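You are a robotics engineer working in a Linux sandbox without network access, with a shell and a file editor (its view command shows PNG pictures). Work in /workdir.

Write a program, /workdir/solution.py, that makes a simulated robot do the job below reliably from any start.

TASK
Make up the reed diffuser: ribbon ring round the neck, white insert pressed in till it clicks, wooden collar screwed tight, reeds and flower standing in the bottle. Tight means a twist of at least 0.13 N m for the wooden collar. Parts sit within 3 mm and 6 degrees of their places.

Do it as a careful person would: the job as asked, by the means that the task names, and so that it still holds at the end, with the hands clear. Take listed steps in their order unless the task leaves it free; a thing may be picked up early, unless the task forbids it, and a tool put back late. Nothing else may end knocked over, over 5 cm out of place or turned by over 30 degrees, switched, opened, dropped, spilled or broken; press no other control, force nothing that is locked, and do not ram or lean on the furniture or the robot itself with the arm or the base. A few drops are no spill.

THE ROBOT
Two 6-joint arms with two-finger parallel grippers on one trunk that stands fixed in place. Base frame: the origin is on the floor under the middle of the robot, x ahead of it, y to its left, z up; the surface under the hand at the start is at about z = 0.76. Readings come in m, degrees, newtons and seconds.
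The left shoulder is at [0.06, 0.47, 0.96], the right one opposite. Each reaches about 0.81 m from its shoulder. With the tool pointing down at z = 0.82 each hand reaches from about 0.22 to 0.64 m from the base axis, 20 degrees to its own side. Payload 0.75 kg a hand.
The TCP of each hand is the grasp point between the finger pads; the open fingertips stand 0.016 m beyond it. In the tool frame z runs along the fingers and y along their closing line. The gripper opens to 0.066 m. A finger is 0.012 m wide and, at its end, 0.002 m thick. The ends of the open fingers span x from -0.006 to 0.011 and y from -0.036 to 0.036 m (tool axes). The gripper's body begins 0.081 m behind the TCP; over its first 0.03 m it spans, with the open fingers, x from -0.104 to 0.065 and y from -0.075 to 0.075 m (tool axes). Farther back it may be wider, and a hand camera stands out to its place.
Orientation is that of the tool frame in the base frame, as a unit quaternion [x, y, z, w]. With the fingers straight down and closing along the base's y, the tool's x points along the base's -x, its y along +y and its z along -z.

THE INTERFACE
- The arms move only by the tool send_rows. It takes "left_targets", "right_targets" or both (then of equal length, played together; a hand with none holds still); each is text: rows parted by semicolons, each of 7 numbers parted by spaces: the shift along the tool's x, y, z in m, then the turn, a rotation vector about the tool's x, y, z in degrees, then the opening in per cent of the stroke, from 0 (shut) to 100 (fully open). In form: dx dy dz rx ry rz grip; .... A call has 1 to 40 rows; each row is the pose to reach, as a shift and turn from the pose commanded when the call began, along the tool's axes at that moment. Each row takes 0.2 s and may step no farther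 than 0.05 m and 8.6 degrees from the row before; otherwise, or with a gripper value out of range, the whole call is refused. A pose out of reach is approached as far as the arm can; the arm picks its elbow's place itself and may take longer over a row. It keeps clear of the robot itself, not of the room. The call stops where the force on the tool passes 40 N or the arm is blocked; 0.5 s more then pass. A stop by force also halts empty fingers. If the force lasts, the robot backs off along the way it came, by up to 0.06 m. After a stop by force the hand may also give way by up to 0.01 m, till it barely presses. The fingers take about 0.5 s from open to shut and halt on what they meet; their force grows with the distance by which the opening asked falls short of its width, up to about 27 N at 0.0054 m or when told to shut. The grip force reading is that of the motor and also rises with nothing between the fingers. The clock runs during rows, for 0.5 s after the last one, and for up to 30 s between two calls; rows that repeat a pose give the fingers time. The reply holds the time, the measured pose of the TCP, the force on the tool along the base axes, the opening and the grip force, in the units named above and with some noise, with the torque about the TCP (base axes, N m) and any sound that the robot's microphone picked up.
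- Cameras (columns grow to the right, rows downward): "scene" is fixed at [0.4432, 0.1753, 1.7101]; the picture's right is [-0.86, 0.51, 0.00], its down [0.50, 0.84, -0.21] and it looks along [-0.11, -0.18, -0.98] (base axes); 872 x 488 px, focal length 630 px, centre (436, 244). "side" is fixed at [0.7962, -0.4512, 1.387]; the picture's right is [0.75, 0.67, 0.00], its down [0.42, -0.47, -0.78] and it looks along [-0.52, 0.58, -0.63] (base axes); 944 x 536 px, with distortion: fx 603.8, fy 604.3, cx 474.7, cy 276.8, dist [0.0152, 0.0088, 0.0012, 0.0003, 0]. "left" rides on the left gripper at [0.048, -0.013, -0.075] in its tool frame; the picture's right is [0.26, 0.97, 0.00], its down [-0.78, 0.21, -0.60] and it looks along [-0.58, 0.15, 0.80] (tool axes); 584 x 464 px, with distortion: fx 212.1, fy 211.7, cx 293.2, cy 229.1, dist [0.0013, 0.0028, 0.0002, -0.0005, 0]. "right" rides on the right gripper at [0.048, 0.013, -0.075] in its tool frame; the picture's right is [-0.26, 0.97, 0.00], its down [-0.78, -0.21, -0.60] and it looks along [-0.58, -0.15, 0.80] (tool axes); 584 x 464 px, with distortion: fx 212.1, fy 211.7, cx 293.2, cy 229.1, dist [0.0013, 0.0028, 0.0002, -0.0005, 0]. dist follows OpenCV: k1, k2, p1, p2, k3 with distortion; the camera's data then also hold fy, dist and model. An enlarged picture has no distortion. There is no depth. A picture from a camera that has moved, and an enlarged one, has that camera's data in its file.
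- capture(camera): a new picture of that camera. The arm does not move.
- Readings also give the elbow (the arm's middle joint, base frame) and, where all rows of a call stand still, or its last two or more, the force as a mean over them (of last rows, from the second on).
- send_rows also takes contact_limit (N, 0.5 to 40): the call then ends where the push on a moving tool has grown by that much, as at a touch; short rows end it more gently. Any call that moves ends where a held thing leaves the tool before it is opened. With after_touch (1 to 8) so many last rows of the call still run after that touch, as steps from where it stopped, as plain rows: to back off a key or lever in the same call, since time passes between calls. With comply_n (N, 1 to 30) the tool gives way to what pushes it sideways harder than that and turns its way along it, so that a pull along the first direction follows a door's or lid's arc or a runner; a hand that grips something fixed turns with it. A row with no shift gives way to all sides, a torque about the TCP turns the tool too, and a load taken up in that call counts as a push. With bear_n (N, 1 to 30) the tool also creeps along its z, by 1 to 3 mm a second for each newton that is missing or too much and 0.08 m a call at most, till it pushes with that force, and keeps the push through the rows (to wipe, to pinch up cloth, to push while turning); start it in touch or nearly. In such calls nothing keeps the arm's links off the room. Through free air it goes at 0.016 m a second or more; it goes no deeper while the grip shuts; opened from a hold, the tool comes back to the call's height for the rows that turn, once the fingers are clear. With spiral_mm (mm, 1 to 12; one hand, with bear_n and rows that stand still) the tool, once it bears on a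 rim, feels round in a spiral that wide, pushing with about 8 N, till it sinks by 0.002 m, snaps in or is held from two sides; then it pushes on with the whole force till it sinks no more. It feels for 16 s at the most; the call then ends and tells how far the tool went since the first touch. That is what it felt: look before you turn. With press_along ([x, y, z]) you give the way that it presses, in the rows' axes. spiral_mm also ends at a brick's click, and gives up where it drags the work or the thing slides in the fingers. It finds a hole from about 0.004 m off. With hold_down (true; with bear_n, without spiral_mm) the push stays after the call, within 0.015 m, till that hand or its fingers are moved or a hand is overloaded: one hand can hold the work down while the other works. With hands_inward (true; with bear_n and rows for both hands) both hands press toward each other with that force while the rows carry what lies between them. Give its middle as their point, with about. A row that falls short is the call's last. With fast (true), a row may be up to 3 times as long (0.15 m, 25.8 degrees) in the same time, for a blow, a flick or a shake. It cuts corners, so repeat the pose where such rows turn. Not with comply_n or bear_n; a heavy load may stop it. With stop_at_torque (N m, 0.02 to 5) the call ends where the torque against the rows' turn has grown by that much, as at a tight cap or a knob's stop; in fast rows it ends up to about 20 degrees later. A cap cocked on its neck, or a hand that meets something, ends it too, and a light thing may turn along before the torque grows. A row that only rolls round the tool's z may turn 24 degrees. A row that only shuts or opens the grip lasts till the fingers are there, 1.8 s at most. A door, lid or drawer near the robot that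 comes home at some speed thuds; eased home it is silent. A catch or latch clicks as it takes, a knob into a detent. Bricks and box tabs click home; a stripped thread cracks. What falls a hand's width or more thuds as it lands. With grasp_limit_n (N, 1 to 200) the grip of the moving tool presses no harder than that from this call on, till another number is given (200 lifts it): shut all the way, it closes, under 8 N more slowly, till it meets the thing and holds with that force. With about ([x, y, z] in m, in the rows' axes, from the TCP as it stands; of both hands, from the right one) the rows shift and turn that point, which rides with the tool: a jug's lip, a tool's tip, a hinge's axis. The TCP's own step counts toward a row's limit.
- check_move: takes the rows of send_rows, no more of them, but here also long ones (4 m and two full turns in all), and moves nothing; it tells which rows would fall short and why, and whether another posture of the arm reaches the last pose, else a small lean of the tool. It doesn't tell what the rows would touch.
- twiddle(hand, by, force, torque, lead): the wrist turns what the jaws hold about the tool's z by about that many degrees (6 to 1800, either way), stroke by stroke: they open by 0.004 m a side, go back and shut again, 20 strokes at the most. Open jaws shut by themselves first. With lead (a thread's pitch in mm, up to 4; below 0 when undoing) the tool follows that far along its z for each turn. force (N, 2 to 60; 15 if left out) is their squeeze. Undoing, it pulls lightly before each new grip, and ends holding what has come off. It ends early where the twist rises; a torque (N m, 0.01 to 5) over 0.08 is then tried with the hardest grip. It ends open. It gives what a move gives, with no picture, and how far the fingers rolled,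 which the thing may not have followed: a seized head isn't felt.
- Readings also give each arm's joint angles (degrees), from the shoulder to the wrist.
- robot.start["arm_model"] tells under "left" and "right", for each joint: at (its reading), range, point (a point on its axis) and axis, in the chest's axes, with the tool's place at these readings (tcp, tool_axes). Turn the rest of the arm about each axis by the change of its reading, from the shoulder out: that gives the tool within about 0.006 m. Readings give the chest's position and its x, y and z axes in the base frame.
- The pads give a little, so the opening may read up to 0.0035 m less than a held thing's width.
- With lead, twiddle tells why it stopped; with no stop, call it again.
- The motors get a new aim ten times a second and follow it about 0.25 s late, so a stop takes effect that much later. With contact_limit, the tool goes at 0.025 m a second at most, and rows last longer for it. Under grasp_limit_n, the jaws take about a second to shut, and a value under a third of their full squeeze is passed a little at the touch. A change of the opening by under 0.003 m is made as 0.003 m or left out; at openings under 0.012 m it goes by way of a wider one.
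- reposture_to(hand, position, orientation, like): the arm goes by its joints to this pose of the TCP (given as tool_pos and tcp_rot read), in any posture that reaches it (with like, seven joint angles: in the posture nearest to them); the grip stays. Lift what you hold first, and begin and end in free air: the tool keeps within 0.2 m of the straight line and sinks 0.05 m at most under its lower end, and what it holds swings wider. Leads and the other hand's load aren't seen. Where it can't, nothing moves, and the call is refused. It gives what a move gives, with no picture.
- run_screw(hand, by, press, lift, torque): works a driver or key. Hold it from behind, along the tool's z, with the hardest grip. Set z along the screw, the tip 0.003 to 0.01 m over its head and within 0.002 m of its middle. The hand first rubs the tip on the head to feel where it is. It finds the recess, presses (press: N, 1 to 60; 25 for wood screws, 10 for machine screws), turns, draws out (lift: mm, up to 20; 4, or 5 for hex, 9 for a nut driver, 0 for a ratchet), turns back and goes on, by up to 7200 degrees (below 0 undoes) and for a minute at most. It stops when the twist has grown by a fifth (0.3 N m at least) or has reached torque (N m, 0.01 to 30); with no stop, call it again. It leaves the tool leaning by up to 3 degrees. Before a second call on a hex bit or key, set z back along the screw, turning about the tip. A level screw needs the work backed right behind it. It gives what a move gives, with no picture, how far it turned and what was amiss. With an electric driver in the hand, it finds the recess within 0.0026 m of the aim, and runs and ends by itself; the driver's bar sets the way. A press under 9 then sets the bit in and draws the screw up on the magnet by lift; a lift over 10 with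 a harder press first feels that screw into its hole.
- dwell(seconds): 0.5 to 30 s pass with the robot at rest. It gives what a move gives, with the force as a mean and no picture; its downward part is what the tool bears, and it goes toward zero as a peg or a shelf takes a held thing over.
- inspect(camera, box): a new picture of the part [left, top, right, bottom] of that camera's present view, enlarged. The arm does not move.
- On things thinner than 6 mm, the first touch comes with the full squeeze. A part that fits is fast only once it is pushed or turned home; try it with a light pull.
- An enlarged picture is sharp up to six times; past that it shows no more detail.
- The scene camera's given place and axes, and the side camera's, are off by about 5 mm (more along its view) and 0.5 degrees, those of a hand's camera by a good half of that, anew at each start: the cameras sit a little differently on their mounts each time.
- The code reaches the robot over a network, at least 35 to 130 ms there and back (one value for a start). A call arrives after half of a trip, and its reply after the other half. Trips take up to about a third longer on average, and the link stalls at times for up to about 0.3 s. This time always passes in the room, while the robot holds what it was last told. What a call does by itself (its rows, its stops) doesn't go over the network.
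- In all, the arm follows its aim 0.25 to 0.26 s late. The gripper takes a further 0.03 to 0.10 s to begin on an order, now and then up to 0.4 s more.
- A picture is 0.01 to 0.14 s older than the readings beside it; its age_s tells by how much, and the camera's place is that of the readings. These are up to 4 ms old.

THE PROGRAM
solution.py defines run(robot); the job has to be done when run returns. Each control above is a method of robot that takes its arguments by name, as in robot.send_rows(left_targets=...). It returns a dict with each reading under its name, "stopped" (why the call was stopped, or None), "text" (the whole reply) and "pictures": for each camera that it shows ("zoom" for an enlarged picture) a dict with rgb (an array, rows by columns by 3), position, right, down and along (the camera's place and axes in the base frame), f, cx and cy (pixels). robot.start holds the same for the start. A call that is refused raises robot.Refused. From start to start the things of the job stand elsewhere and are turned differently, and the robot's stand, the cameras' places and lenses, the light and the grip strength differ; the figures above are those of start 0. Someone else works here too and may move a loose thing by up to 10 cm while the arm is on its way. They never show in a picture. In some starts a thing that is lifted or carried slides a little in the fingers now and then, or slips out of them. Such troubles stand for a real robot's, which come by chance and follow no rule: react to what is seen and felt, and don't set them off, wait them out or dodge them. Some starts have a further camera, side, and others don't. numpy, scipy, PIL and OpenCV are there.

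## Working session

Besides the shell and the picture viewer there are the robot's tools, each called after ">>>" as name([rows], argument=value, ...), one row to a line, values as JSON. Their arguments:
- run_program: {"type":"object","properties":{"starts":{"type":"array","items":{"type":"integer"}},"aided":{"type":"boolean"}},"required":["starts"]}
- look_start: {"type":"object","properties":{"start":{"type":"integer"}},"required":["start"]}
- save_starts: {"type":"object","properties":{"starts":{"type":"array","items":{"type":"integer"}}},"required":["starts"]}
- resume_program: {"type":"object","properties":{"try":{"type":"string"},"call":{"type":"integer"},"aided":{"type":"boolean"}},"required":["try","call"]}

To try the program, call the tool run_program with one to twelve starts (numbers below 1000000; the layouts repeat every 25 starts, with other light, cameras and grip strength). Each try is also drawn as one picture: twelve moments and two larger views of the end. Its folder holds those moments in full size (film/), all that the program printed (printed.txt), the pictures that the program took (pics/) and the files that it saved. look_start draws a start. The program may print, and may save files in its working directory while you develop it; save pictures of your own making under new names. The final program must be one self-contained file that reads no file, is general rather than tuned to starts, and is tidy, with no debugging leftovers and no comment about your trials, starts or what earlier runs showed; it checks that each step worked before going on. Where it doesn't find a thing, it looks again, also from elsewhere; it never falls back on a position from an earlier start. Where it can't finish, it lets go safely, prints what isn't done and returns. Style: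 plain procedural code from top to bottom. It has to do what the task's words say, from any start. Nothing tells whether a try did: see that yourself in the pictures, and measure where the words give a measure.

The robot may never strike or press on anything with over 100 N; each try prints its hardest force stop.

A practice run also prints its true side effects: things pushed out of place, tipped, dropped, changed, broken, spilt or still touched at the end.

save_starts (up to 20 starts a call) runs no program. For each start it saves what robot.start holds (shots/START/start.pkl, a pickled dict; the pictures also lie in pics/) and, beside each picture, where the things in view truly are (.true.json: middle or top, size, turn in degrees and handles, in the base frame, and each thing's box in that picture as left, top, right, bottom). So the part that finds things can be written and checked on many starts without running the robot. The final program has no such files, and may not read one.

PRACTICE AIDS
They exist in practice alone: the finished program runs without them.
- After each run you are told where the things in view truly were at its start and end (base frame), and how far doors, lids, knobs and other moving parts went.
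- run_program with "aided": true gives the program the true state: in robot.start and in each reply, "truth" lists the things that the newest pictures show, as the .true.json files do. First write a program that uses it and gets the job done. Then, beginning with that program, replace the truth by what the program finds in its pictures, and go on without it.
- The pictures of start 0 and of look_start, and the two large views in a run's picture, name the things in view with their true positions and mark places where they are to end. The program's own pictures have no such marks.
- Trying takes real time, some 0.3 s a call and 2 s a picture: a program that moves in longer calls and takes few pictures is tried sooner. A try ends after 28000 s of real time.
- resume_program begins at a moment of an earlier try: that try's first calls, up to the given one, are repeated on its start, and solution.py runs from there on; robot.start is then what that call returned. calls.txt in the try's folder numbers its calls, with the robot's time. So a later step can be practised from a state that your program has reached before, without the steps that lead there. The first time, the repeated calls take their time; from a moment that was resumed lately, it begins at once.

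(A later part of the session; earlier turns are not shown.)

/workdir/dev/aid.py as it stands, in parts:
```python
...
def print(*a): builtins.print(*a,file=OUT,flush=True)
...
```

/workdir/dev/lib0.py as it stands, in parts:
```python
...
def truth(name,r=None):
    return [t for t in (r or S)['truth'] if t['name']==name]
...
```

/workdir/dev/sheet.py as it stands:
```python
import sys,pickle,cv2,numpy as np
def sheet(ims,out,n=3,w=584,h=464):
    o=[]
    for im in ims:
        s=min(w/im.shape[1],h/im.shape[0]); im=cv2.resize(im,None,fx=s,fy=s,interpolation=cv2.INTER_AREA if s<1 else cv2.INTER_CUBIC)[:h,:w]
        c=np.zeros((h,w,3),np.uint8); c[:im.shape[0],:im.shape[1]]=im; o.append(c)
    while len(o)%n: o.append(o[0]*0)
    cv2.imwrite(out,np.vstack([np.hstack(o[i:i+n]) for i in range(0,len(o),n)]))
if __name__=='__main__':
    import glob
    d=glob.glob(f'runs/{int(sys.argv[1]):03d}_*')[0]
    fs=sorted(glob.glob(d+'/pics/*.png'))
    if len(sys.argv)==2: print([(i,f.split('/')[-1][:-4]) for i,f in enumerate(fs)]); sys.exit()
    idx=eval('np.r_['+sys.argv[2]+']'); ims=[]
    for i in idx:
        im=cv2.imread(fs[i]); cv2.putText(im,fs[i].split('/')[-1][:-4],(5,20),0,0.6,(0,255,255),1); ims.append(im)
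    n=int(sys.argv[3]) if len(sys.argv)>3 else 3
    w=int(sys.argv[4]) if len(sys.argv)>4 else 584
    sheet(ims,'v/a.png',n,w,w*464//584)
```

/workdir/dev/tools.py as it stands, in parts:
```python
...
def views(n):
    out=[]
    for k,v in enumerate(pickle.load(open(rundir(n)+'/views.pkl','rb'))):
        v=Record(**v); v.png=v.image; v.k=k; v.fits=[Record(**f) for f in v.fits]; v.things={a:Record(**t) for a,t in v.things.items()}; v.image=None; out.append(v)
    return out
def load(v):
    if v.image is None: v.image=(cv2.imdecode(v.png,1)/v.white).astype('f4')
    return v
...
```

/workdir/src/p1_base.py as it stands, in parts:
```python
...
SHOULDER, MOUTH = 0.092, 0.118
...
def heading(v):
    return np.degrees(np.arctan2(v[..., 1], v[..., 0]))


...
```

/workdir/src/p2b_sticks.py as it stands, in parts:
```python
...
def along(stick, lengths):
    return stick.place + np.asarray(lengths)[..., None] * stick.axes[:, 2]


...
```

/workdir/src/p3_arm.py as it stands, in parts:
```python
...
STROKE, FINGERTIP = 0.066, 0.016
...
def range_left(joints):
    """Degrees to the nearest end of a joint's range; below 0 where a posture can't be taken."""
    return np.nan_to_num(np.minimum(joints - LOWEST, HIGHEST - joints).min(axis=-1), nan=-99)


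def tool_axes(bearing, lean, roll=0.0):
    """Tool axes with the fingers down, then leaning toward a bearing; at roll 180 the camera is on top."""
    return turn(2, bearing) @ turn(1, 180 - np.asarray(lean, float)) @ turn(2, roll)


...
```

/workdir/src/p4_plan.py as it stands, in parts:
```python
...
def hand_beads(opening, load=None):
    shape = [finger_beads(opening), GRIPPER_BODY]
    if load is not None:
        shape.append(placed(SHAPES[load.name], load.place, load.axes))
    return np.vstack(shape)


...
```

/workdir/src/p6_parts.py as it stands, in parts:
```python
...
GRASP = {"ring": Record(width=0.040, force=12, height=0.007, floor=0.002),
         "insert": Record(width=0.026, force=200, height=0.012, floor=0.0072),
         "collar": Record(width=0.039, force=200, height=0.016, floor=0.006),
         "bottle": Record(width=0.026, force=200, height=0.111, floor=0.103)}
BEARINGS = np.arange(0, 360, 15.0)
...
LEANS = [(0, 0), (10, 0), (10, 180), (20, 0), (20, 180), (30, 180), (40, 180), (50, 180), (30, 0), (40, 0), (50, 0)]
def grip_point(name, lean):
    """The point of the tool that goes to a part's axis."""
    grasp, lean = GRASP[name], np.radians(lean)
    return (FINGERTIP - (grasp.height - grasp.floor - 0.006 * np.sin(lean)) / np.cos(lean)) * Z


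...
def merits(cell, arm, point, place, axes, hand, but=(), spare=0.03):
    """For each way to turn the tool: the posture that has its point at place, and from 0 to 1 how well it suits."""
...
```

```bash
cd /workdir && cat src/p2_vision.py src/p2b_sticks.py
```

```text
# ---------------------------------------------------------------- pictures

# Colour channels, on pictures scaled so that the cloth is (1, 1, 1).
LIGHT, GREEN, PINK, YELLOW = np.array([[1 / 3, 1 / 3, 1 / 3], [0, 1, 0], [1, -2, 1], [0.5, 0.5, -1]])


def make_view(picture, eye, axes, white=None):
    """A distortion-free picture, balanced on the cloth, with the camera's place and axes."""
    rgb = picture["rgb"].astype(np.float32)
    focal = np.array([picture["f"], picture.get("fy", picture["f"])])
    centre = np.array([picture["cx"], picture["cy"]]) - 0.5
    if "dist" in picture:
        matrix = np.array([[focal[0], 0, centre[0]], [0, focal[1], centre[1]], [0, 0, 1]])
        rgb = cv2.undistort(rgb, matrix, np.asarray(picture["dist"], float))
    if white is None:
        pixels = rgb[::3, ::3].reshape(-1, 3)
        blue = pixels[:, 2]
        white = np.median(pixels[blue >= 0.7 * np.percentile(blue, 95)], axis=0)
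    return Record(image=rgb / white.astype(np.float32), white=white, eye=eye, axes=axes,
                  focal=focal, centre=centre, size=np.array(rgb.shape[1::-1]))


def project(view, points):
    local = (points - view.eye) @ view.axes
    return local[..., :2] / np.maximum(local[..., 2:], 1e-4) * view.focal + view.centre


def ray(view, pixels):
    flat = (pixels - view.centre) / view.focal
    return unit(np.concatenate([flat, np.ones_like(flat[..., :1])], axis=-1) @ view.axes.T)


def in_view(view, pixels, border=2):
    return np.all((pixels >= border) & (pixels <= view.size - 1 - border), axis=-1)


def behind(eye, points, screens):
    """Whether beads lie between the eye and each point."""
    sight, centres = points - eye, screens[:, :3] - eye
    depth = unit(sight) @ centres.T
    hit = (norm(centres) ** 2 - depth ** 2 < screens[:, 3] ** 2) & (depth > 0) & (depth < norm(sight)[:, None] + 0.002)
    return hit.any(axis=1)


def sample(image, pixels, outside=0.0):
    """Picture values at an array of pixels of any shape."""
    shape = pixels.shape[:-1]
    grid = np.clip(pixels, -1e4, 1e4).astype(np.float32).reshape(shape[0], -1, 2)
    values = cv2.remap(image, grid, None, cv2.INTER_LINEAR, borderValue=(outside,) * 3)
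    return values.reshape(shape + image.shape[2:])


def ramp(value, low, high):
    return np.clip((value - low) / (high - low), 0, 1).astype(np.float32)


def colour_masks(image):
    """How much each pixel looks like each material, from 0 to 1."""
    log = np.log(np.maximum(image, 0) + 0.03)
    red, yellow = log[..., 0] - log[..., 1], log[..., 1] - log[..., 2]
    light = image.mean(axis=-1)
    lit = ramp(light, 0.10, 0.16)
    return Record(
        light=light,
        ribbon=ramp(red - yellow, 1.0, 1.5) * lit,
        liquid=ramp(red - yellow, 0.25, 0.4) * ramp(red - yellow, 1.5, 1.1) * ramp(yellow, 0.12, 0.04) * lit,
        pine=ramp(yellow, 0.10, 0.2) * ramp(light, 0.42, 0.55) * ramp(red - yellow, 0.1, 0.0),
        tan=ramp(yellow, 0.07, 0.16) * ramp(light, 0.42, 0.55) * ramp(red - yellow, 0.15, 0.05),
        cream=ramp(yellow, 0.02, 0.05) * ramp(yellow, 0.2, 0.14) * ramp(light, 0.6, 0.8),
        walnut=ramp(red + yellow, 0.15, 0.3) * ramp(yellow, -0.02, 0.06) * ramp(light, 0.62, 0.5),
        cloth=ramp(np.hypot(red, yellow), 0.2, 0.12) * ramp(light, 0.4, 0.55),
        white=ramp(np.hypot(red, yellow), 0.16, 0.1) * ramp(light, 0.6, 0.9),
        dark=ramp(light, 0.65, 0.4))


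# ---------------------------------------------------------------- finding things roughly

GRID = 0.0015


def table_grid(low=(0.12, -0.48), high=(0.72, 0.48)):
    x, y = np.meshgrid(np.arange(low[0], high[0], GRID), np.arange(low[1], high[1], GRID), indexing="ij")
    return np.stack([x, y, np.zeros_like(x)], axis=-1)


def level_masks(view, grid, z):
    """The colour masks of a view, laid out on the level plane at height z."""
    return colour_masks(sample(view.image, project(view, grid + z * Z), outside=0.0))


def kernel_points(reach):
    steps = np.arange(-round(reach / GRID), round(reach / GRID) + 1) * GRID
    return np.stack(np.meshgrid(steps, steps, indexing="ij"), axis=-1)


def mean_under(mask, kernel):
    kernel = kernel.astype(np.float32)
    return cv2.filter2D(mask, -1, kernel / kernel.sum(), borderType=cv2.BORDER_CONSTANT)


def band(mask, inner, outer):
    """Mean of a mask over the annulus round each place."""
    radius = norm(kernel_points(outer))
    return mean_under(mask, (radius >= inner) & (radius <= outer))


def peaks(score, least, count):
    """Indices of the best separate maxima of a score map."""
    score, found = score.copy(), []
    while len(found) < count and score.max() > least:
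        i, j = np.unravel_index(np.argmax(score), score.shape)
        found.append((i, j))
        score[max(i - 12, 0):i + 13, max(j - 12, 0):j + 13] = -1
    return found


def spot(view, name, grid, base=TABLE):
    """Likely poses of a thing that stands on the plane at height base, best first."""
    yaw = np.zeros(grid.shape[:2])
    if name == "ring":
        m = level_masks(view, grid, base + 0.005).ribbon
        score = band(m, 0.015, 0.0195) - band(m, 0, 0.008) - band(m, 0.028, 0.034)
    elif name == "insert":
        m = level_masks(view, grid, base + 0.013)
        rim = band(m.white, 0.008, 0.012)
        hole = band(m.light, 0, 0.005) / np.maximum(band(m.light, 0.008, 0.012), 0.1)
        score = rim ** 2 * ramp(hole, 0.9, 0.45) * (1 - band(m.dark, 0.017, 0.024))
    elif name == "collar":
        m = level_masks(view, grid, base + 0.024)
        score = band(m.pine, 0.011, 0.018) * band(m.dark, 0, 0.007) - band(m.pine, 0.032, 0.038)
    elif name == "bottle":
        masks = [level_masks(view, grid, base + z).liquid for z in (0.02, 0.04, 0.06)]
        score = np.mean([band(m, 0, 0.018) - band(m, 0.034, 0.044) for m in masks], axis=0)
    else:
        m = level_masks(view, grid, base + 0.8 * BLOCK[2])
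        yaws, scores = np.arange(0, 180, 7.5), []
        for a in yaws:
            beyond = np.max(np.abs(kernel_points(0.095) @ turn(2, a)[:2, :2]) - BLOCK[:2] / 2, axis=-1)
            scores.append(mean_under(m.walnut, beyond < 0) * mean_under(m.cloth, (beyond > 0.004) & (beyond < 0.016)))
        score, yaw = np.max(scores, axis=0), yaws[np.argmax(scores, axis=0)]
    return [Record(name=name, place=grid[k] + base * Z, axes=turn(2, yaw[k]), score=float(score[k]))
            for k in peaks(score, 0.2, 3)]


# ---------------------------------------------------------------- fitting outlines

def crosses(eye, points, cylinders, reach):
    """Whether the sight lines to the points, up to reach times as far, pass through a cylinder."""
    d = points - eye
    a, b = np.maximum(np.sum(d[:, :2] ** 2, axis=1), 1e-12), d[:, :2] @ eye[:2]
    dz = np.where(np.abs(d[:, 2]) < 1e-9, 1e-9, d[:, 2])
    hit = np.zeros(len(points), bool)
    for radius, bottom, top in cylinders:
        root = b * b - a * (eye[:2] @ eye[:2] - (radius - 3e-5) ** 2)
        half = np.sqrt(np.maximum(root, 0))
        t0, t1 = (bottom + 3e-5 - eye[2]) / dz, (top - 3e-5 - eye[2]) / dz
        enter = np.maximum((-b - half) / a, np.minimum(t0, t1))
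        leave = np.minimum(np.minimum((half - b) / a, np.maximum(t0, t1)), reach)
        hit |= (root > 0) & (enter < leave) & (leave > 0)
    return hit


def contour(points, tangents, inward, channel, least, full, either=False):
    """Edge points that are higher in a colour channel on their inward side (or on either), by least to full."""
    rows = np.ones((len(points), 1))
    return np.hstack([points, rows * tangents, rows * inward, rows * channel, rows * least, rows * full, rows * either])


def round_edge(points, sign, *colour):
    out = unit(points * [1, 1, 0])
    return contour(points, np.cross(Z, out), -sign * out, *colour)


def silhouette(eye, cylinders, *colour):
    """The outline of a stack of cylinders against what lies behind it."""
    parts = []
    for radius, bottom, top in cylinders:
        for z in (bottom, top):
            rim = circle(radius, z, 96)
            rim = rim[~crosses(eye, rim, cylinders, np.inf)]
            parts.append(round_edge(rim, 1, *colour))
        if norm(eye[:2]) > radius * 1.02:
            spread = np.degrees(np.arccos(radius / norm(eye[:2])))
            for side in (-1, 1):
                out = turn(2, heading(eye) + side * spread)[:, 0]
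                count = max(int((top - bottom) / 0.002), 3)
                edge = line(radius * out + bottom * Z, radius * out + top * Z, count)[1:-1]
                parts.append(contour(edge[~crosses(eye, edge, cylinders, np.inf)], Z, -out, *colour))
    return np.vstack(parts)


def near_side(eye, rim, least=0.0):
    return rim[unit(rim[:, :2]) @ unit(eye[:2]) > least]


def through(eye, rim, z, radius):
    """The points of a rim whose sight lines pass inside the circle of that radius at height z."""
    t = (z - eye[2]) / (rim[:, 2:] - eye[2])
    return rim[norm((eye + t * (rim - eye))[:, :2]) < radius]


def outline(name, eye):
    """The edges of a thing that show from an eye, both in the thing's own frame."""
    if name == "block":
        return block_outline(eye)
    stack, top = STACK[name], STACK[name][-1][2]
    if name == "bottle":
        edges = silhouette(eye, stack, -GREEN, 0.025, 0.10)
        return edges[(edges[:, 2] < SHOULDER + 1e-4) | (edges[:, 2] > MOUTH - 1e-4)]
    hole = HOLE[name]
    if name == "ring":
        upper, lower = circle(hole, top - 0.001), circle(hole, 0.001)
        inner = np.vstack([through(eye, upper, 0.001, hole), through(eye, lower, top - 0.001, hole)])
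        return np.vstack([silhouette(eye, stack, PINK, 0.08, 0.14), round_edge(inner, -1, PINK, 0.08, 0.14)])
    if name == "collar":
        mouth = circle(hole, top - 0.0015)
        mouth = through(eye, mouth, top, hole + 0.0015)
        return np.vstack([silhouette(eye, stack, YELLOW, 0.04, 0.2), round_edge(mouth, -1, LIGHT, 0.1, 0.6, True)])
    mouth = near_side(eye, through(eye, circle(hole, top - 0.001), top, hole + 0.001), -0.2)
    return np.vstack([round_edge(circle(0.0128, top, 96), 1, LIGHT, 0.03, 0.6), round_edge(mouth, -1, LIGHT, 0.1, 0.8)])


def shaded_outline(name, eye):
    """The edges of the white insert in the shade of a hand, where it may be lighter or darker than what is behind."""
    colour, hole = (GREEN, 0.04, 0.25, True), HOLE[name]
    upper, lower = circle(hole, 0.0117, 96), circle(hole, 0.0, 96)
    inner = np.vstack([through(eye, upper, 0.0, hole), through(eye, lower, 0.0117, hole)])
    return np.vstack([silhouette(eye, STACK[name], *colour), round_edge(inner, -1, *colour)])


def rim_outline(name, eye):
    """The bottle's body and the whole rim of its mouth, which shows from close by."""
    body = outline(name, eye)
    return np.vstack([body[body[:, 2] < SHOULDER + 1e-4], round_edge(circle(0.0128, MOUTH, 120), 1, GREEN, 0.03, 0.15, True)])


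def block_outline(eye):
    half, middle, parts = BLOCK / 2, BLOCK[2] / 2 * Z, []
    for k in range(3):
        i, j = (k + 1) % 3, (k + 2) % 3
        for si in (-1, 1):
            for sj in (-1, 1):
                offset = si * half[i] * np.eye(3)[i] + sj * half[j] * np.eye(3)[j]
                facing = (eye - middle - offset)[[i, j]] * [si, sj] > 0
                if facing[0] != facing[1]:
                    extent = 0.92 * half[k] * np.eye(3)[k]
                    edge = line(middle + offset - extent, middle + offset + extent, int(BLOCK[k] / 0.003))
                    parts.append(contour(edge, np.eye(3)[k], -unit(offset), -LIGHT, 0.12, 1.0))
    return np.vstack(parts)


def find_edges(view, points, tangents, inward, colours, reach, coarse):
    """Look across each contour point for its edge: normals, offsets in pixels, and which were found."""
    pixels = project(view, points)
    tangent = unit(project(view, points + 1e-4 * tangents) - pixels)
    normal = tangent[:, ::-1] * [1, -1]
    normal *= np.sign(np.sum(normal * (project(view, points + 1e-4 * inward) - pixels), axis=1))[:, None]
    steps = np.arange(-reach - 4, reach + 4.01, 0.5)
    strip = pixels[:, None, None] + steps[:, None, None] * normal[:, None, None] \
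        + np.array([-1.0, 0, 1])[:, None] * tangent[:, None, None]
    rgb = sample(view.image, strip).mean(axis=2)
    value = np.einsum("nsc,nc->ns", rgb, colours[:, :3])
    least, full, either = colours[:, 3], colours[:, 4:5], colours[:, 5:] > 0
    if coarse:
        value = np.where(either, value, np.minimum(value, value.min(axis=1, keepdims=True) + 1.5 * full))
    slope = gaussian_filter1d(value, 1.8, axis=1, order=1) * 6
    slope = np.where(either, np.abs(slope), slope)
    crest = (slope >= np.roll(slope, 1, axis=1)) & (slope >= np.roll(slope, -1, axis=1)) & (np.abs(steps) <= reach)
    merit = crest * np.minimum(slope, full) * np.exp(-0.5 * (steps / reach) ** 2)
    best, rows = np.clip(np.argmax(merit, axis=1), 7, len(steps) - 8), np.arange(len(points))
    a, b, c = slope[rows, best - 1], slope[rows, best], slope[rows, best + 1]
    offset = steps[best] + 0.25 * np.clip((c - a) / np.maximum(2 * b - a - c, 1e-9), -1, 1)
    light = rgb.mean(axis=2)
    black = (light < 0.33) & (np.ptp(rgb, axis=2) < 0.08)
    brighter = colours[:, :3].sum(axis=1)
    hidden = np.where(brighter < -0.5, light[rows, best - 7] < 0.45,
                      black[rows, best - 7] & (brighter < 0.5) | black[rows, best + 7] & (colours[:, 0] > 0))
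    usable = in_view(view, pixels, 5) & ~hidden
    return normal, offset, usable & crest[rows, best] & (b > 0.6 * least), usable


def fit(view, thing, reach=0.004, slack=(0.02, 0.02, 0.02), lean=5.0, edges_of=None, hidden=None):
    """Refine a thing's pose until its outline lies on the picture's edges.

    The pose may move by about slack and lean. The result tells which share of the visible
    outline was matched, and how sharply the picture fixes the pose.
    """
    place, axes = thing.place.copy(), thing.axes.copy()
    prior = np.diag(1 / np.r_[slack, np.radians([lean, lean, 10.0 if thing.name == "block" else 0.01])] ** 2)
    result = Record(**{**vars(thing), "match": 0.0, "count": 0})
    for share in (1, 1, 0.6, 0.35, 0.2, 0, 0):
        edges = (edges_of or outline)(thing.name, (view.eye - place) @ axes)
        points = place + edges[:, :3] @ axes.T
        if hidden is not None:
            keep = ~hidden(points)
            edges, points = edges[keep], points[keep]
        if len(points) < 12:
            return result
        scale = view.focal[0] / np.median(norm(points - view.eye))
        width = max(round(share * reach * scale), 2)
        normal, offset, found, usable = find_edges(
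            view, points, edges[:, 3:6] @ axes.T, edges[:, 6:9] @ axes.T, edges[:, 9:], width, share > 0.3)
        if found.sum() < 12:
            return result
        pixels = project(view, points)
        moves = [np.broadcast_to(e, points.shape) for e in np.eye(3)] + [np.cross(e, points - place) for e in axes.T]
        jacobian = np.stack([np.sum((project(view, points + 1e-5 * m) - pixels) * normal, axis=1) for m in moves], 1) / 1e-5
        gone = np.r_[place - thing.place, Rotation.from_matrix(thing.axes.T @ axes).as_rotvec()]
        step = np.zeros(6)
        for spread in np.array([1, 0.6, 0.4, 0.25, 0.25]) * max(width, 2.5):
            weight = found / (1 + ((offset - jacobian @ step) / spread) ** 2) ** 2 / max(1.5, width / 2) ** 2
            sharp = jacobian.T @ (weight[:, None] * jacobian)
            step = np.linalg.solve(sharp + prior, jacobian.T @ (weight * offset) - prior @ gone)
        place, axes = place + step[:3], axes @ spin(step[3:])
    good = found & (np.abs(offset - jacobian @ step) < max(1.0, 0.00025 * scale))
    vars(result).update(place=place, axes=axes, match=good.sum() / max(usable.sum(), 0.5 * len(points)),
                        count=int(good.sum()), sharp=sharp)
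    result.debug = (pixels, pixels + offset[:, None] * normal, good, usable, edges)  #DBG
    return result



# ---------------------------------------------------------------- finding sticks

# A stick's frame has its origin at the tip that goes into the bottle, and its z along the stick.
BARE = {"reed": REED, "flower": STEM}
# Mixes of log colours in which a stick stands out: browner than its background, or else darker or lighter.
STANDS_OUT = {"reed": np.array([X - Z, -0.5 * LIGHT]), "flower": np.array([X - Z, 0.5 * LIGHT])}


def stick_at(name, tip, toward):
    return Record(name=name, place=tip, axes=swing(Z, toward - tip))


def along(stick, lengths):
    return stick.place + np.asarray(lengths)[..., None] * stick.axes[:, 2]


def ridges(view, name, points, shifts):
    """How much it looks as if a stick ran through each point at each sideways shift, from 0 to 1."""
    across = unit(np.cross(points[-1] - points[0], points[0] - view.eye))
    offsets = shifts[:, None] + np.array([-0.0042, -0.0034, -0.0009, 0, 0.0009, 0.0034, 0.0042])
    pixels = project(view, points[:, None, None] + offsets[..., None] * across)
    value = np.log(sample(view.image, pixels) + 0.05) @ STANDS_OUT[name].T
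    contrast = (value[:, :, 2:5].mean(axis=2) - np.maximum(value[:, :, :2].mean(axis=2), value[:, :, 5:].mean(axis=2))).max(axis=-1)
    return across, (0.8 * ramp(contrast, 0.035, 0.15) + 0.2 * ramp(contrast, 0.15, 1)) * in_view(view, pixels).all(axis=2)


def trace(view, name, a, b, reach_a, reach_b):
    """The stick that runs near the line from a to b: those ends shifted onto it, and which share of it shows."""
    step, points = 0.0005, line(a, b, 48)
    half = int(max(reach_a, reach_b) / step)
    across, response = ridges(view, name, points, np.arange(-half, half + 1) * step)
    sides = sample(view.image, project(view, points[:, None] + np.outer([-0.012, -0.006, 0.006, 0.012], across))).mean(axis=2)
    shown = ~behind(view.eye, points, view.screens) & in_view(view, project(view, points))
    shown &= (np.median(sides, axis=1) > 0.25) | (name != "reed")
    ends = np.stack(np.meshgrid(*[np.arange(-int(r / step), int(r / step) + 1) for r in (reach_a, reach_b)]), -1).reshape(-1, 2)
    columns = np.rint(line(ends[:, 0], ends[:, 1], len(points))).astype(int) + half
    scores = np.take_along_axis(response, columns, axis=1)[shown].sum(axis=0) / max(shown.sum(), 16)
    best = ends[np.argmax(scores * (1 - 0.2 * np.abs(ends).mean(axis=1) / half))]
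    weights = np.maximum(scores - 0.85 * scores[np.all(ends == best, axis=1)], 0) * (np.abs(ends - best).max(axis=1) < 6) + 1e-12
    shifts = weights @ ends / weights.sum() * step
    dbg_trace(view, a, b, a + shifts[0] * across, b + shifts[1] * across, scores.max())  #DBG
    return Record(a=a + shifts[0] * across, b=b + shifts[1] * across, match=float(scores[np.all(ends == best, axis=1)][0]))


def end_shift(view, stick, length, reach):
    """How far along a stick the end of its bare part lies beyond a length."""
    shifts = np.arange(-reach - 0.012, reach + 0.0121, 0.001)
    profile = ridges(view, stick.name, along(stick, length + shifts), np.array([-0.0007, 0, 0.0007]))[1].max(axis=1)
    return shifts[12 + np.argmax(np.convolve(profile, np.sign(np.arange(-12, 13)), "valid"))]


def at_height(view, point, z):
    return view.eye + (point - view.eye) * (z - view.eye[2]) / np.minimum(point[..., 2:] - view.eye[2], -1e-3)


def spot_sticks(view, name, grid):
    """Likely poses of a stick that lies on the table, best first."""
    masks = level_masks(view, grid, TABLE + (0.010 if name == "flower" else 0.002))
    mask = masks.tan if name == "flower" else masks.dark * ramp(band(masks.cloth, 0.005, 0.010), 0.3, 0.6)
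    thin = cv2.GaussianBlur(cv2.morphologyEx(mask, cv2.MORPH_TOPHAT, np.ones((6, 6))), (0, 0), 0.8)
    size, found = int(np.hypot(*thin.shape)), []
    middle = (np.array(thin.shape[::-1]) - 1) / 2
    for degrees in range(180):
        back = turn(2, degrees)[:2, :2]
        warp = np.c_[back, middle - back @ [size / 2, size / 2]]
        score = cv2.blur(cv2.warpAffine(thin, warp, (size, size), flags=cv2.WARP_INVERSE_MAP | cv2.INTER_LINEAR),
                         (int(BARE[name] / GRID), 1), borderType=cv2.BORDER_CONSTANT)
        _, best, _, where = cv2.minMaxLoc(score)
        found.append((best, grid[0, 0] + np.r_[(warp @ np.r_[where, 1])[::-1] * GRID, TABLE], np.r_[back[::-1, 0], 0]))
    sticks = []
    for score, centre, way in sorted(found, key=lambda each: -each[0]):
        if score > 0.15 and all(abs(way @ stick.axes[:, 2]) < 0.97 for stick in sticks):
            ends = centre + np.array([[-0.5], [0.5]]) * BARE[name] * way + 0.002 * Z
            if name == "flower":
                heads = [np.mean(colour_masks(sample(view.image, project(view, (
                    centre + side * (STEM + HEAD) / 2 * way + np.vstack([circle(r, 0.025, 24) for r in (0.005, 0.012)]))[None]))).cream)
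                    for side in (-1, 1)]
                ends = ends[np.argsort(heads)] + [0 * Z, 0.017 * Z]
            sticks.append(stick_at(name, *ends))
    return sticks[:3]


def refit_stick(view, stick, reach):
    """Refine the pose of a stick that lies on the table; None if it isn't there."""
    length = BARE[stick.name]
    a, b = along(stick, [0, length])
    seen = trace(view, stick.name, a, b, 2 * reach, reach)
    if seen.match < 0.5:
        return None
    stick = stick_at(stick.name, at_height(view, seen.a, a[2]), at_height(view, seen.b, b[2]))
    stick.place = at_height(view, seen.b, b[2]) - length * stick.axes[:, 2]
    stick.place = along(stick, end_shift(view, stick, length, reach))
    return stick
```

```bash
cd /workdir && cat dev/dbg.py && cat dev/x32.py && cat dev/tools.py && cat dev/t7.py && cat dev/logs.sh && cat dev/sum.py && cat dev/at.py
```

```text
import pickle as _pk, time as _time
np.set_printoptions(precision=4,suppress=True,linewidth=220)
_OUT=open('out.txt','w'); _VIEWS=[]; _ST=Record(t=0,truth={},calls=0,reeds=[],joints=False)
_N={'ribbon ring':'ring','neck insert':'insert','wooden collar':'collar','diffuser bottle':'bottle','reed block':'block','wood flower':'flower'}
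def dbg(*a): print('%6.1f c%d'%(_ST.t,_ST.calls),*a,file=_OUT,flush=True)
def _truth(r):
    if 'truth' in r:
        reeds=[]
        for t in r['truth']:
            if t['name']=='reed': reeds.append(t)
            if t['name'] in _N: _ST.truth[_N[t['name']]]=t
        if reeds: _ST.reeds=reeds
def dbg_wrap(robot):
    _truth(robot.start)
    def wrap(name):
        f=getattr(robot,name)
        def g(**k):
            r=f(**k); _ST.calls+=1; _truth(r); _ST.t=r.get('time_s',_ST.t); return r
        return g
    return Record(start=robot.start,Refused=robot.Refused,**{n:wrap(n) for n in('send_rows','capture','inspect','reposture_to','twiddle','dwell')})
def dbg_reply(cell,arm,r):
    extra=[l for l in r['text'].split('\n') if not l.startswith(('left_','right_','chest','right joints','left joints','truth','time_s'))]
    if _ST.joints: dbg('      J',arm.side[0],'aim',np.round(arm.aim,2),'lag',np.round(exact_joints(arm)-arm.aim,2),'p',np.round(tool_pose(arm)[0]*1000,1),'F',arm.force,'T',np.array(r[arm.side+'_wrist_torque']),'o',arm.opening)
    if extra: dbg('   TEXT',arm.side,' | '.join(extra)[:400])
def true_place(name):
    t=_ST.truth.get(name)
    if t is None: return None
    c=np.array(t['centre'],float)
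    if name=='ring': c=c+turn(2,t['yaw'])@[0,0.003,0]
    return c-Z*t['size'][2]/2
def dbg_true(*names):
    for n in names:
        if n=='reed': dbg('   TRUE reeds',[(t['centre'],t['tilt']) for t in _ST.reeds])
        elif n in _ST.truth: dbg('   TRUE',n,true_place(n) if n!='flower' else _ST.truth[n]['centre'],'yaw',_ST.truth[n]['yaw'],'tilt',_ST.truth[n]['tilt'])
def dbg_look(cell,v):
    v.index=len(_VIEWS); v.fits=[]
    a=v.arm
    _VIEWS.append(dict(t=_ST.t,call=_ST.calls,image=np.round(v.image*v.white).astype('u1'),white=v.white,eye=v.eye,axes=v.axes,focal=v.focal,centre=v.centre,size=v.size,screens=v.screens,
        cam=a.side if a else 'scene',tool=tool_pose(a) if a else None,opening=a.opening if a else None,fits=v.fits,truth=dict(_ST.truth),reeds=list(_ST.reeds),things={k:dict(name=t.name,place=t.place,axes=t.axes) for k,t in cell.things.items()}))
def dbg_fit(cell,v,f):
    v.fits.append({k:x for k,x in vars(f).items() if k in('name','place','axes','match','count','debug','good')})
def dbg_calibration(cell,res):
    e=[(t.place-true_place(k))[:2]*1000 for k,t in cell.things.items() if k in LANDMARKS and true_place(k) is not None]
    dbg('   calib n',len(res),'res',np.percentile(norm(res),[50,90,100]).round(1),'err',np.round(e,1).tolist())
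def dbg_state(cell):
    return dict(arms=[vars(a) for a in cell.arms],cell={k:v for k,v in vars(cell).items() if k not in('robot','arms','sightings')})
def dbg_mark(cell,tag):
    r=cell.robot; cell.robot=None
    _pk.dump(cell,open('cell_%s_%d.pkl'%(tag,_ST.calls),'wb')); cell.robot=r; dbg('MARK',tag)
def dbg_end():
    for v in _VIEWS:
        v['image']=cv2.imencode('.png',v['image'],[cv2.IMWRITE_PNG_COMPRESSION,1])[1]
    _pk.dump(_VIEWS,open('views.pkl','wb'))
def dbg_compare(f):
    t=_ST.truth.get(f.name)
    if t and f.name in('insert','bottle','collar'): dbg('   CMP',f.name,np.round((f.place+f.axes[:,2]*STACK[f.name][-1][2]/2-t['centre'])*1000,1),round(angle_between(f.axes[:,2],Z),1),t['tilt'])
def dbg_where(cell,arm,t,edge,low,mouth):
    d=point_now(arm,edge)-mouth
    if _ST.truth: look(cell,arm,mouth,0.035)
    dbg('  ',t,np.round(1000*np.array([d@low,d@np.cross(Z,low),d[2]]),1),round(angle_between(carried(arm).axes[:,2],Z),1),*[(_ST.truth[k]['tilt'],_ST.truth[k]['centre'][2]) for k in('insert','bottle') if k in _ST.truth])
def dbg_trace(v,a,b,a2,b2,m):
    if hasattr(v,'fits'): P=project(v,np.array([a,b,a2,b2])); v.fits.append(dict(name='stick%d'%len(v.fits),match=float(m),debug=(P,P,[0,0,1,1],[1,1,1,1])))
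def dbg_stick(cell,arm,t):
    if _ST.truth:
        look(cell,other_arm(cell,arm)); b=_ST.truth['bottle']
        dbg('  ',t,'bottle',b['centre'],b['tilt'],[(np.round((np.array(r['centre'])-b['centre'])*1000).tolist(),r['tilt']) for r in _ST.reeds+[_ST.truth['flower']] if norm(np.array(r['centre'])-b['centre'])<0.11])
def dbg_trouble(cell):
    if _ST.truth:
        look(cell); dbg_true('ring','insert','collar','bottle','flower','reed')
    _ST.troubles=getattr(_ST,'troubles',0)+1; dbg_mark(cell,'t%d'%_ST.troubles)
    if _ST.troubles>=7: raise SystemError('too many troubles')
_NEW=dict(lean=0*Z)
def job(cell):
    for k,step in enumerate(STEPS):
        if k<getattr(cell,'stage',0): continue
        dbg('STEP',step[0]); cell.stage=k
        if not persist(cell,*step[1:]):
            print('FAILED',step[0]); break
        cell.stage=k+1; dbg_mark(cell,'s%d'%(k+1))
    let_go(cell)
    print('end',_ST.t,_ST.calls)
import pickle, json, glob, sys, os
sys.path.insert(0,'/workdir/dev')
from sheet import sheet
for f in sorted(glob.glob('/workdir/src/p*.py')): exec(compile(open(f).read(),f,'exec'))
np.set_printoptions(precision=4,suppress=True,linewidth=200)
NAMES={'ring':'ribbon ring','insert':'neck insert','collar':'wooden collar','bottle':'diffuser bottle','block':'reed block','flower':'wood flower'}
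def rawview(p,white=None): return make_view(p,np.array(p['position']),np.c_[p['right'],p['down'],p['along']],white)
def loadpic(f):
    f=f.replace('.png','')
    p={k:(np.array(v) if isinstance(v,list) else v) for k,v in json.load(open(f+'.json')).items()}; p['rgb']=cv2.imread(f+'.png')[:,:,::-1]; return p
def start_truth(s):
    T={}
    for f in glob.glob(f'/workdir/shots/{s%25}/pics/*.true.json'):
        for t in json.load(open(f))['things']:
            for k,n in NAMES.items():
                if t['name']==n: T[k]=t
    return T
def draw(view,fits,scale=1,crop=False):
    im=np.clip(view.image[:,:,::-1]*190,0,255).astype('u1')
    if crop:
        P=np.vstack([f.debug[0] for f in fits if hasattr(f,'debug')] or [view.size[None]/2]); P=np.clip(P,0,view.size-1)
        c=(P.min(0)+P.max(0))/2; r=max(np.ptp(P,axis=0).max()*0.6,15); scale=crop/2/r; o=c-r
    else: o=np.zeros(2)
    im=cv2.warpAffine(im,np.array([[scale,0,-o[0]*scale],[0,scale,-o[1]*scale]]),(crop,crop) if crop else tuple((view.size*scale).astype(int)),flags=cv2.INTER_CUBIC)
    for f in fits:
        if not hasattr(f,'debug'): continue
        for a,b,g,u in zip(*f.debug[:4]):
            cv2.circle(im,tuple(np.round(np.clip((a-o)*scale,-1e4,1e4)*16).astype(int)),18,(0,255,0) if g else (0,0,255) if u else (255,0,0),-1,cv2.LINE_AA,4)
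    return im
def label(im,t):
    cv2.putText(im,t,(4,14),0,0.45,(0,0,0),3); cv2.putText(im,t,(4,14),0,0.45,(0,255,255),1); return im
def rundir(n): return glob.glob(f'/workdir/runs/{int(n):03d}_*')[0] if '_' not in str(n) else f'/workdir/runs/{n}'
def views(n):
    out=[]
    for k,v in enumerate(pickle.load(open(rundir(n)+'/views.pkl','rb'))):
        v=Record(**v); v.png=v.image; v.k=k; v.fits=[Record(**f) for f in v.fits]; v.things={a:Record(**t) for a,t in v.things.items()}; v.image=None; out.append(v)
    return out
def load(v):
    if v.image is None: v.image=(cv2.imdecode(v.png,1)/v.white).astype('f4')
    return v
def lastfits(v): return list({f.name:f for f in v.fits}.values())
def truth_cell(s):
    st=pickle.load(open(f'/workdir/shots/{s}/start.pkl','rb')); cell=make_cell(Record(start=st)); T=start_truth(s)
    for k,t in T.items():
        c=np.array(t['centre'])
        if k=='flower':
            d=turn(2,t['yaw']-90)@turn(1,t['tilt']-90)@X; cell.things[k]=Record(name=k,place=c-0.118*d,axes=swing(Z,d))
        else: set_thing(cell,Record(name=k,place=np.r_[c[:2],TABLE],axes=turn(2,t['yaw']),full=[0,1,2]))
    for f in glob.glob(f'/workdir/shots/{s}/pics/*.true.json'):
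        for t in json.load(open(f))['things']:
            if t['name'].endswith('gift bow'): cell.things['bag']=Record(name='bag',place=np.array([t['centre'][0]+0.03,t['centre'][1],TABLE]),axes=np.eye(3))
    for a in cell.arms: a.aim=a.joints=rest_posture(a)
    return cell
def dbg_trace(*a): pass
def dbg(*a): pass
exec(open('/workdir/dev/tools.py').read())
import time,multiprocessing as mp
def one(s):
    cell=truth_cell(s); t=time.time(); b=cell.things['bottle'].place; p=plan_screwing(cell,b); t=time.time()-t
    o=f'{s} {b[:2].round(2)} {t:.1f}s screw '+(f'{p.arm.side} {p.score:.2f} {p.stroke} h{p.holder.height}' if p else 'None')
    for n in('ring','insert','collar'):
        c=plan_carry(cell,cell.things[n],b+MOUTH*Z); o+=f' | {n} '+(f'{c.arm.side[0]} {c.score:.2f} L{angle_between(c.axes[:,2],-Z):.0f}' if c else 'None')
    return o
print('\n'.join(mp.Pool(2).map(one,range(20))))
#!/bin/bash
# logs.sh RUN "starts" skip [tail]
for s in $2; do echo "== $s"; python /workdir/dev/log.py $1_start$s travel,MARK,calib,survey,STEP,$3 | sed -E 's/^ *[0-9.]+ (c[0-9]+)/\1/; s/ -?0\]/]/g' | tail -${4:-1000}; done
# sum.py RUN -> one line per start: calls per step, troubles, retries
import glob,sys,re
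for d in sorted(glob.glob('/workdir/runs/%03d_start*'%int(sys.argv[1])),key=lambda d:int(d.split('start')[1])):
    try: L=open(d+'/out.txt').read().split('\n')
    except Exception: print(d,'no log'); continue
    ev=[]
    for l in L:
        m=re.match(r' *[\d.]+ (c\d+) +(.*)',l)
        if not m:
            if 'Error' in l: ev.append(l.strip()[:80])
            continue
        c,t=m.groups()
        if t.startswith('MARK s'): ev.append(t[5:]+'@'+c[1:])
        elif t.startswith('TROUBLE'): ev.append('['+c+t[7:]+']')
        elif t.startswith('aimed'): ev.append('i')
        elif t.startswith('entered'): ev.append('e')
        elif t.startswith('blocked'): ev.append('blk')
        elif t.startswith('moving the bottle'): ev.append('MOVE')
        elif t.startswith('take '): ev.append('T'+t.split()[1][:2]+t.split()[2][0].upper())
        elif t.startswith('TEXT') and not re.search('snap|click',t): ev.append('<'+c+t[4:50]+'>')
    print(d.split('_')[-1],' '.join(ev))
# at.py ncol w RUN:call,call ... -> v/a.png (views by call number)
import sys,subprocess,pickle
out=[]
for a in sys.argv[3:]:
    r,cs=a.split(':'); n='%03d_start%s'%(int(r.split('_')[0]),r.split('_')[1]); V=pickle.load(open(f'/workdir/runs/{n}/views.pkl','rb'))
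    out.append(r+':'+','.join(str(min(range(len(V)),key=lambda i:abs(V[i]['call']-int(c.rstrip('r')))))+'r'*c.endswith('r') for c in cs.split(',')))
subprocess.run(['python','/workdir/dev/multi.py']+sys.argv[1:3]+out)
```

```bash
cd /workdir && python dev/sum.py 63; grep -n "" runs/063_start5/out.txt | grep -v "line_up\|feel\|creep" | sed -n '1,400p' | grep -n "c59[0-9]\|c60[0-9]\|take 0\|take 1\|take 2\|take 3" | head -30
```

```text
start3 s1@50 s2@50 TriR e s3@86 TinL i s4@167 s5@193 s6@193 TcoR TcoR e s7@275 [c292 the collar doesn't show on the bottle] [c323 the collar doesn't show on the bottle] [c351 the collar doesn't show on the bottle] [c380 the collar doesn't show on the bottle] [c407 the collar doesn't show on the bottle] s8@565 T1R [c583 the reed has slipped in the fingers] T2R T3R s9@790 TflR s10@864
start5 s1@50 s2@50 TriR e [c94 the hand can't hold the ring over the bottle] [c104 the hand can't hold the ring over the bottle] TriR e [c157 the hand can't hold the ring over the bottle] [c167 the hand can't hold the ring over the bottle] [c176 the hand can't hold the ring over the bottle] TriR e [c228 the ring doesn't sit right on the bottle] s3@260 TinR TinL i s4@351 s5@374 s6@374 TcoL e s7@419 s8@584 T1R T2R [c673 the hand doesn't get down to the reed] raise RuntimeError(f"the hand doesn't get down to the {stick.name}") RuntimeError: the hand doesn't get down to the reed if _ST.troubles>=7: raise SystemError('too many troubles') SystemError: too many troubles
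start6 s1@50 s2@50 TriL e s3@97 TinL i s4@174 s5@194 s6@194 TcoL [c201 the collar isn't where it was] TcoL e s7@256 s8@410 T1R T3L T2R s9@620 TflL s10@688
start9 s1@50 s2@50 [c51 no hand can bring the ring to the bottle] [c62 no hand can bring the ring to the bottle] [c73 no hand can bring the ring to the bottle] [c84 no hand can bring the ring to the bottle] [c95 no hand can bring the ring to the bottle] [c106 no hand can bring the ring to the bottle] [c117 no hand can bring the ring to the bottle] raise RuntimeError(f"no hand can bring the {name} to the bottle") RuntimeError: no hand can bring the ring to the bottle if _ST.troubles>=7: raise SystemError('too many troubles') SystemError: too many troubles
start11 s1@50 MOVE TboL s2@74 TriL <c89 left heard: thud | stopped in row 8 (left han> [c89 the left hand was stopped in row 8 (left hand): the held thing left the tool; the commanded pose is now the measured one] TriL e s3@150 TinL i [c221 the insert doesn't sit right on the bottle] [c266 the insert doesn't sit right on the bottle] [c312 the insert doesn't sit right on the bottle] [c356 the insert doesn't sit right on the bottle] [c402 the insert doesn't sit right on the bottle] [c447 the insert doesn't sit right on the bottle] raise RuntimeError(f"the {name} doesn't sit right on the bottle") RuntimeError: the insert doesn't sit right on the bottle if _ST.troubles>=7: raise SystemError('too many troubles') SystemError: too many troubles
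start12 s1@50 s2@50 TriR e s3@92 TinL i s4@156 s5@183 s6@183 TcoL e s7@228 s8@373 T1R T2R T3R s9@599 TflR s10@667
337:411: 648.7 c584 take 1 right [ 68.  34.  88. -41. 110. -41.] 70 1.85 0.178
341:416: 662.2 c596    borne 0.38 -1.2 4.2
342:417: 664.7 c598    opening 0.0007
343:418: 668.5 c599    TRUE block [ 0.33 -0.16  0.76] yaw -80.0 tilt 0
344:419: 668.5 c599 entry reed right [  66.   23.   80.  -62.   26. -108.] 1.85
345:420: 669.5 c600    travel right 12 4 [  66.   13.   80.  -62.   26. -108.] [0.023 0.097]
346:421: 678.0 c601    vantages 264 [1.43 1.41] 0.84 [[0.08, 0.18, 0.14], [-0.14, 0.22, 0.13]]
347:422: 678.0 c601    travel left 0 2 [ 39. -14. 108.  21.  74. -37.] [0.222 0.093]
348:423: 681.3 c603    watch 0.98 [ 2.4 -2.6 -0.5] 0.88
349:424: 681.3 c603    travel left 0 2 [ 29.  32.  43.  20. 105. -67.] [0.093 0.073]
350:425: 683.8 c605    watch 0.98 [-0.1 -2.6 -0.5] 0.8
351:426: 683.8 c605    stick [[6.7, 6.3, 0.8], [-1.9, -2.2, -0.3]]
369:488: 747.7 c663 take 2 right [ 71.  44.  70. -53. 107. -55.] 70 1.85 0.178
```

```bash
cd /workdir && sed -n 411,424p runs/063_start5/out.txt; python - <<'E'
exec(open('/workdir/dev/tools.py').read())
V=views('063_start5')
for v in V:
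    if 584<=v.call<=606: print(v.k,v.call,v.cam,v.truth['block']['centre'],v.truth['block']['yaw'],[(r['centre'],r['tilt']) for r in v.reeds])
E
sed -n 598,603p runs/063_start5/calls.txt | cut -c1-1500; cat runs/063_start5/printed.txt | tail -20; ls runs/063_start5
```

```text
 648.7 c584 take 1 right [ 68.  34.  88. -41. 110. -41.] 70 1.85 0.178
 649.7 c585    travel right 0 2 [ 68.  22.  88. -41. 110. -41.] [0.221 0.053]
 653.9 c587    block 0.99 145
 653.9 c587    seen 1 [-0.1 -0.6  0. ]
 655.0 c588    line_up [0.4 0.9 0. ] [-0.3 -0.4  0.3]
 662.2 c596    borne 0.38 -1.2 4.2
 664.7 c598    opening 0.0007
 668.5 c599    TRUE block [ 0.33 -0.16  0.76] yaw -80.0 tilt 0
 668.5 c599 entry reed right [  66.   23.   80.  -62.   26. -108.] 1.85
 669.5 c600    travel right 12 4 [  66.   13.   80.  -62.   26. -108.] [0.023 0.097]
 678.0 c601    vantages 264 [1.43 1.41] 0.84 [[0.08, 0.18, 0.14], [-0.14, 0.22, 0.13]]
 678.0 c601    travel left 0 2 [ 39. -14. 108.  21.  74. -37.] [0.222 0.093]
 681.3 c603    watch 0.98 [ 2.4 -2.6 -0.5] 0.88
 681.3 c603    travel left 0 2 [ 29.  32.  43.  20. 105. -67.] [0.093 0.073]
164 587 right [0.331, -0.161, 0.777] -81.0 [([0.3, -0.128, 0.859], 1), ([0.311, -0.202, 0.859], 1), ([0.351, -0.12, 0.859], 1)]
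165 603 left [0.328, -0.133, 0.777] -96.0 [([0.305, -0.096, 0.859], 1), ([0.389, 0.066, 1.077], 9), ([0.358, -0.099, 0.859], 0)]
166 605 left [0.328, -0.133, 0.777] -96.0 [([0.305, -0.096, 0.859], 1), ([0.389, 0.066, 1.076], 9), ([0.358, -0.099, 0.859], 0)]
598 664.7 s send_rows
599 668.5 s send_rows
600 669.5 s send_rows
601 678.0 s send_rows
602 681.3 s send_rows
603 681.4 s inspect
Trouble: the hand can't hold the ring over the bottle.
Trouble: the hand can't hold the ring over the bottle.
Trouble: the hand can't hold the ring over the bottle.
Trouble: the hand can't hold the ring over the bottle.
Trouble: the hand can't hold the ring over the bottle.
Trouble: the ring doesn't sit right on the bottle.
Trouble: the hand doesn't get down to the reed.

  File "solution.py", line 2322, in persist
    dbg_trouble(cell)  #DBG
    ~~~~~~~~~~~^^^^^^
  File "solution.py", line 2421, in dbg_trouble
    if _ST.troubles>=7: raise SystemError('too many troubles')
                        ^^^^^^^^^^^^^^^^^^^^^^^^^^^^^^^^^^^^^^
SystemError: too many troubles

calls.txt
cell_s1_50.pkl
cell_s2_50.pkl
cell_s3_260.pkl
cell_s4_351.pkl
cell_s5_374.pkl
cell_s6_374.pkl
cell_s7_419.pkl
cell_s8_584.pkl
cell_t1_95.pkl
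cell_t2_105.pkl
cell_t3_158.pkl
cell_t4_168.pkl
cell_t5_177.pkl
cell_t6_229.pkl
cell_t7_674.pkl
film
film.png
out.txt
pics
printed.txt
solution.py
views.pkl
```

```bash
cd /workdir && cat > dev/t11.py <<'E'
exec(open('/workdir/dev/tools.py').read())
cell=pickle.load(open(sys.argv[1],'rb'))
name=sys.argv[2]
for k,t in cell.things.items(): print(k,t.place,heading(t.axes[:,0]).round(),t.axes[:,2])
thing=cell.things[name]; grasp=GRASP[name]; mouth=along(cell.things['bottle'],MOUTH)
hand=hand_beads(min(grasp.width+0.022,STROKE))
for lean,roll_ in LEANS:
    axes,point=tool_axes(BEARINGS,lean,roll_),grip_point(name,lean)
    ok=np.abs(axes[:,:,1]@thing.axes[:,1])<0.33
    for arm in cell.arms:
        j,m=merits(cell,arm,point,thing.place+grasp.height*Z,axes,hand,(name,))
        j2,m2=merits(cell,arm,point,mouth+grasp.height*Z,axes,hand,(name,'bottle'))
        print(lean,roll_,arm.side,'take',[(int(b),round(x,2),round(r)) for b,x,r in zip(BEARINGS[ok],m[ok],range_left(j)[ok]) if r>0],'there',m2.max().round(2))
E
python dev/t11.py runs/063_start9/cell_t1_52.pkl ring
```

```text
bag [0.642 0.207 0.76 ] 0.0 [0. 0. 1.]
bottle [0.3166 0.1092 0.76  ] 0.0 [0. 0. 1.]
ring [0.2502 0.0282 0.76  ] -150.0 [0. 0. 1.]
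insert [0.3783 0.06   0.76  ] -0.0 [0. 0. 1.]
collar [0.2654 0.1854 0.76  ] 0.0 [0. 0. 1.]
block [ 0.3739 -0.1093  0.76  ] 109.0 [0. 0. 1.]
1 [ 0.3618 -0.1537  0.764 ] 0.0 [0. 0. 1.]
2 [ 0.3861 -0.0649  0.764 ] 0.0 [0. 0. 1.]
3 [ 0.3369 -0.0819  0.764 ] 0.0 [0. 0. 1.]
flower [ 0.2691 -0.234   0.762 ] 11.0 [-0.2163  0.9726  0.0847]
0 0 left take [(135, np.float64(-0.68), 10), (285, np.float64(-0.11), 29), (300, np.float64(-0.26), 29), (315, np.float64(-0.63), 29)] there 1.0
0 0 right take [(105, np.float64(-0.08), 19), (120, np.float64(-0.37), 19), (135, np.float64(-0.68), 19), (285, np.float64(-0.11), 19), (300, np.float64(-0.26), 19), (315, np.float64(-0.63), 19)] there -49.5
10 0 left take [(135, np.float64(-0.76), 7), (285, np.float64(-0.32), 19), (300, np.float64(-0.44), 19), (315, np.float64(-0.47), 20)] there 1.0
10 0 right take [(105, np.float64(-0.17), 24), (120, np.float64(-0.61), 23), (135, np.float64(-0.76), 22), (285, np.float64(-0.32), 12), (300, np.float64(-0.44), 14), (315, np.float64(-0.47), 16)] there -49.5
10 180 left take [(105, np.float64(-0.06), 22), (120, np.float64(-0.52), 22), (135, np.float64(-0.72), 23), (285, np.float64(-0.29), 2), (315, np.float64(-0.53), 16)] there 1.0
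10 180 right take [(105, np.float64(-0.06), 24), (120, np.float64(-0.52), 23), (135, np.float64(-0.72), 22), (285, np.float64(-0.29), 12), (300, np.float64(-0.38), 14), (315, np.float64(-0.53), 16)] there -49.5
20 0 left take [(135, np.float64(-0.81), 6), (285, np.float64(-0.61), 4), (300, np.float64(-0.83), 3), (315, np.float64(-0.94), 7)] there 1.0
20 0 right take [(105, np.float64(-0.54), 18), (120, np.float64(-0.89), 25), (135, np.float64(-0.81), 23), (285, np.float64(-0.61), 1), (300, np.float64(-0.83), 6), (315, np.float64(-0.94), 10)] there 1.0
20 180 left take [(105, np.float64(-0.42), 14), (120, np.float64(-0.81), 14), (135, np.float64(-0.89), 15), (285, np.float64(-0.65), 4), (300, np.float64(-0.77), 2), (315, np.float64(-0.79), 7)] there 1.0
20 180 right take [(105, np.float64(-0.42), 18), (120, np.float64(-0.81), 25), (135, np.float64(-0.89), 23), (285, np.float64(-0.65), 1), (300, np.float64(-0.77), 6), (315, np.float64(-0.79), 10)] there 1.0
30 180 left take [(105, np.float64(-0.8), 3), (120, np.float64(-1.09), 3), (135, np.float64(-0.83), 5)] there 1.0
30 180 right take [(105, np.float64(-0.8), 10), (120, np.float64(-1.09), 21), (135, np.float64(-0.83), 23), (315, np.float64(-1.91), 3)] there 1.0
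40 180 left take [] there 1.0
40 180 right take [(105, np.float64(-1.19), 9), (120, np.float64(-1.67), 22), (135, np.float64(-1.9), 21)] there 1.0
50 180 left take [(285, np.float64(-2.26), 8), (300, np.float64(-2.73), 8), (315, np.float64(-4.76), 12)] there 1.0
50 180 right take [(105, np.float64(-1.58), 15), (120, np.float64(-1.87), 24), (135, np.float64(-1.82), 18)] there 1.0
30 0 left take [(135, np.float64(-0.82), 5)] there 1.0
30 0 right take [(105, np.float64(-0.92), 10), (120, np.float64(-1.17), 21), (135, np.float64(-0.82), 23), (315, np.float64(-1.62), 3)] there 1.0
40 0 left take [] there 1.0
40 0 right take [(105, np.float64(-1.32), 9), (120, np.float64(-1.67), 22), (135, np.float64(-1.9), 21)] there 1.0
50 0 left take [(315, np.float64(-2.31), 12)] there 1.0
50 0 right take [(105, np.float64(-1.7), 15), (120, np.float64(-1.6), 24), (135, np.float64(-1.82), 18)] there 1.0
```

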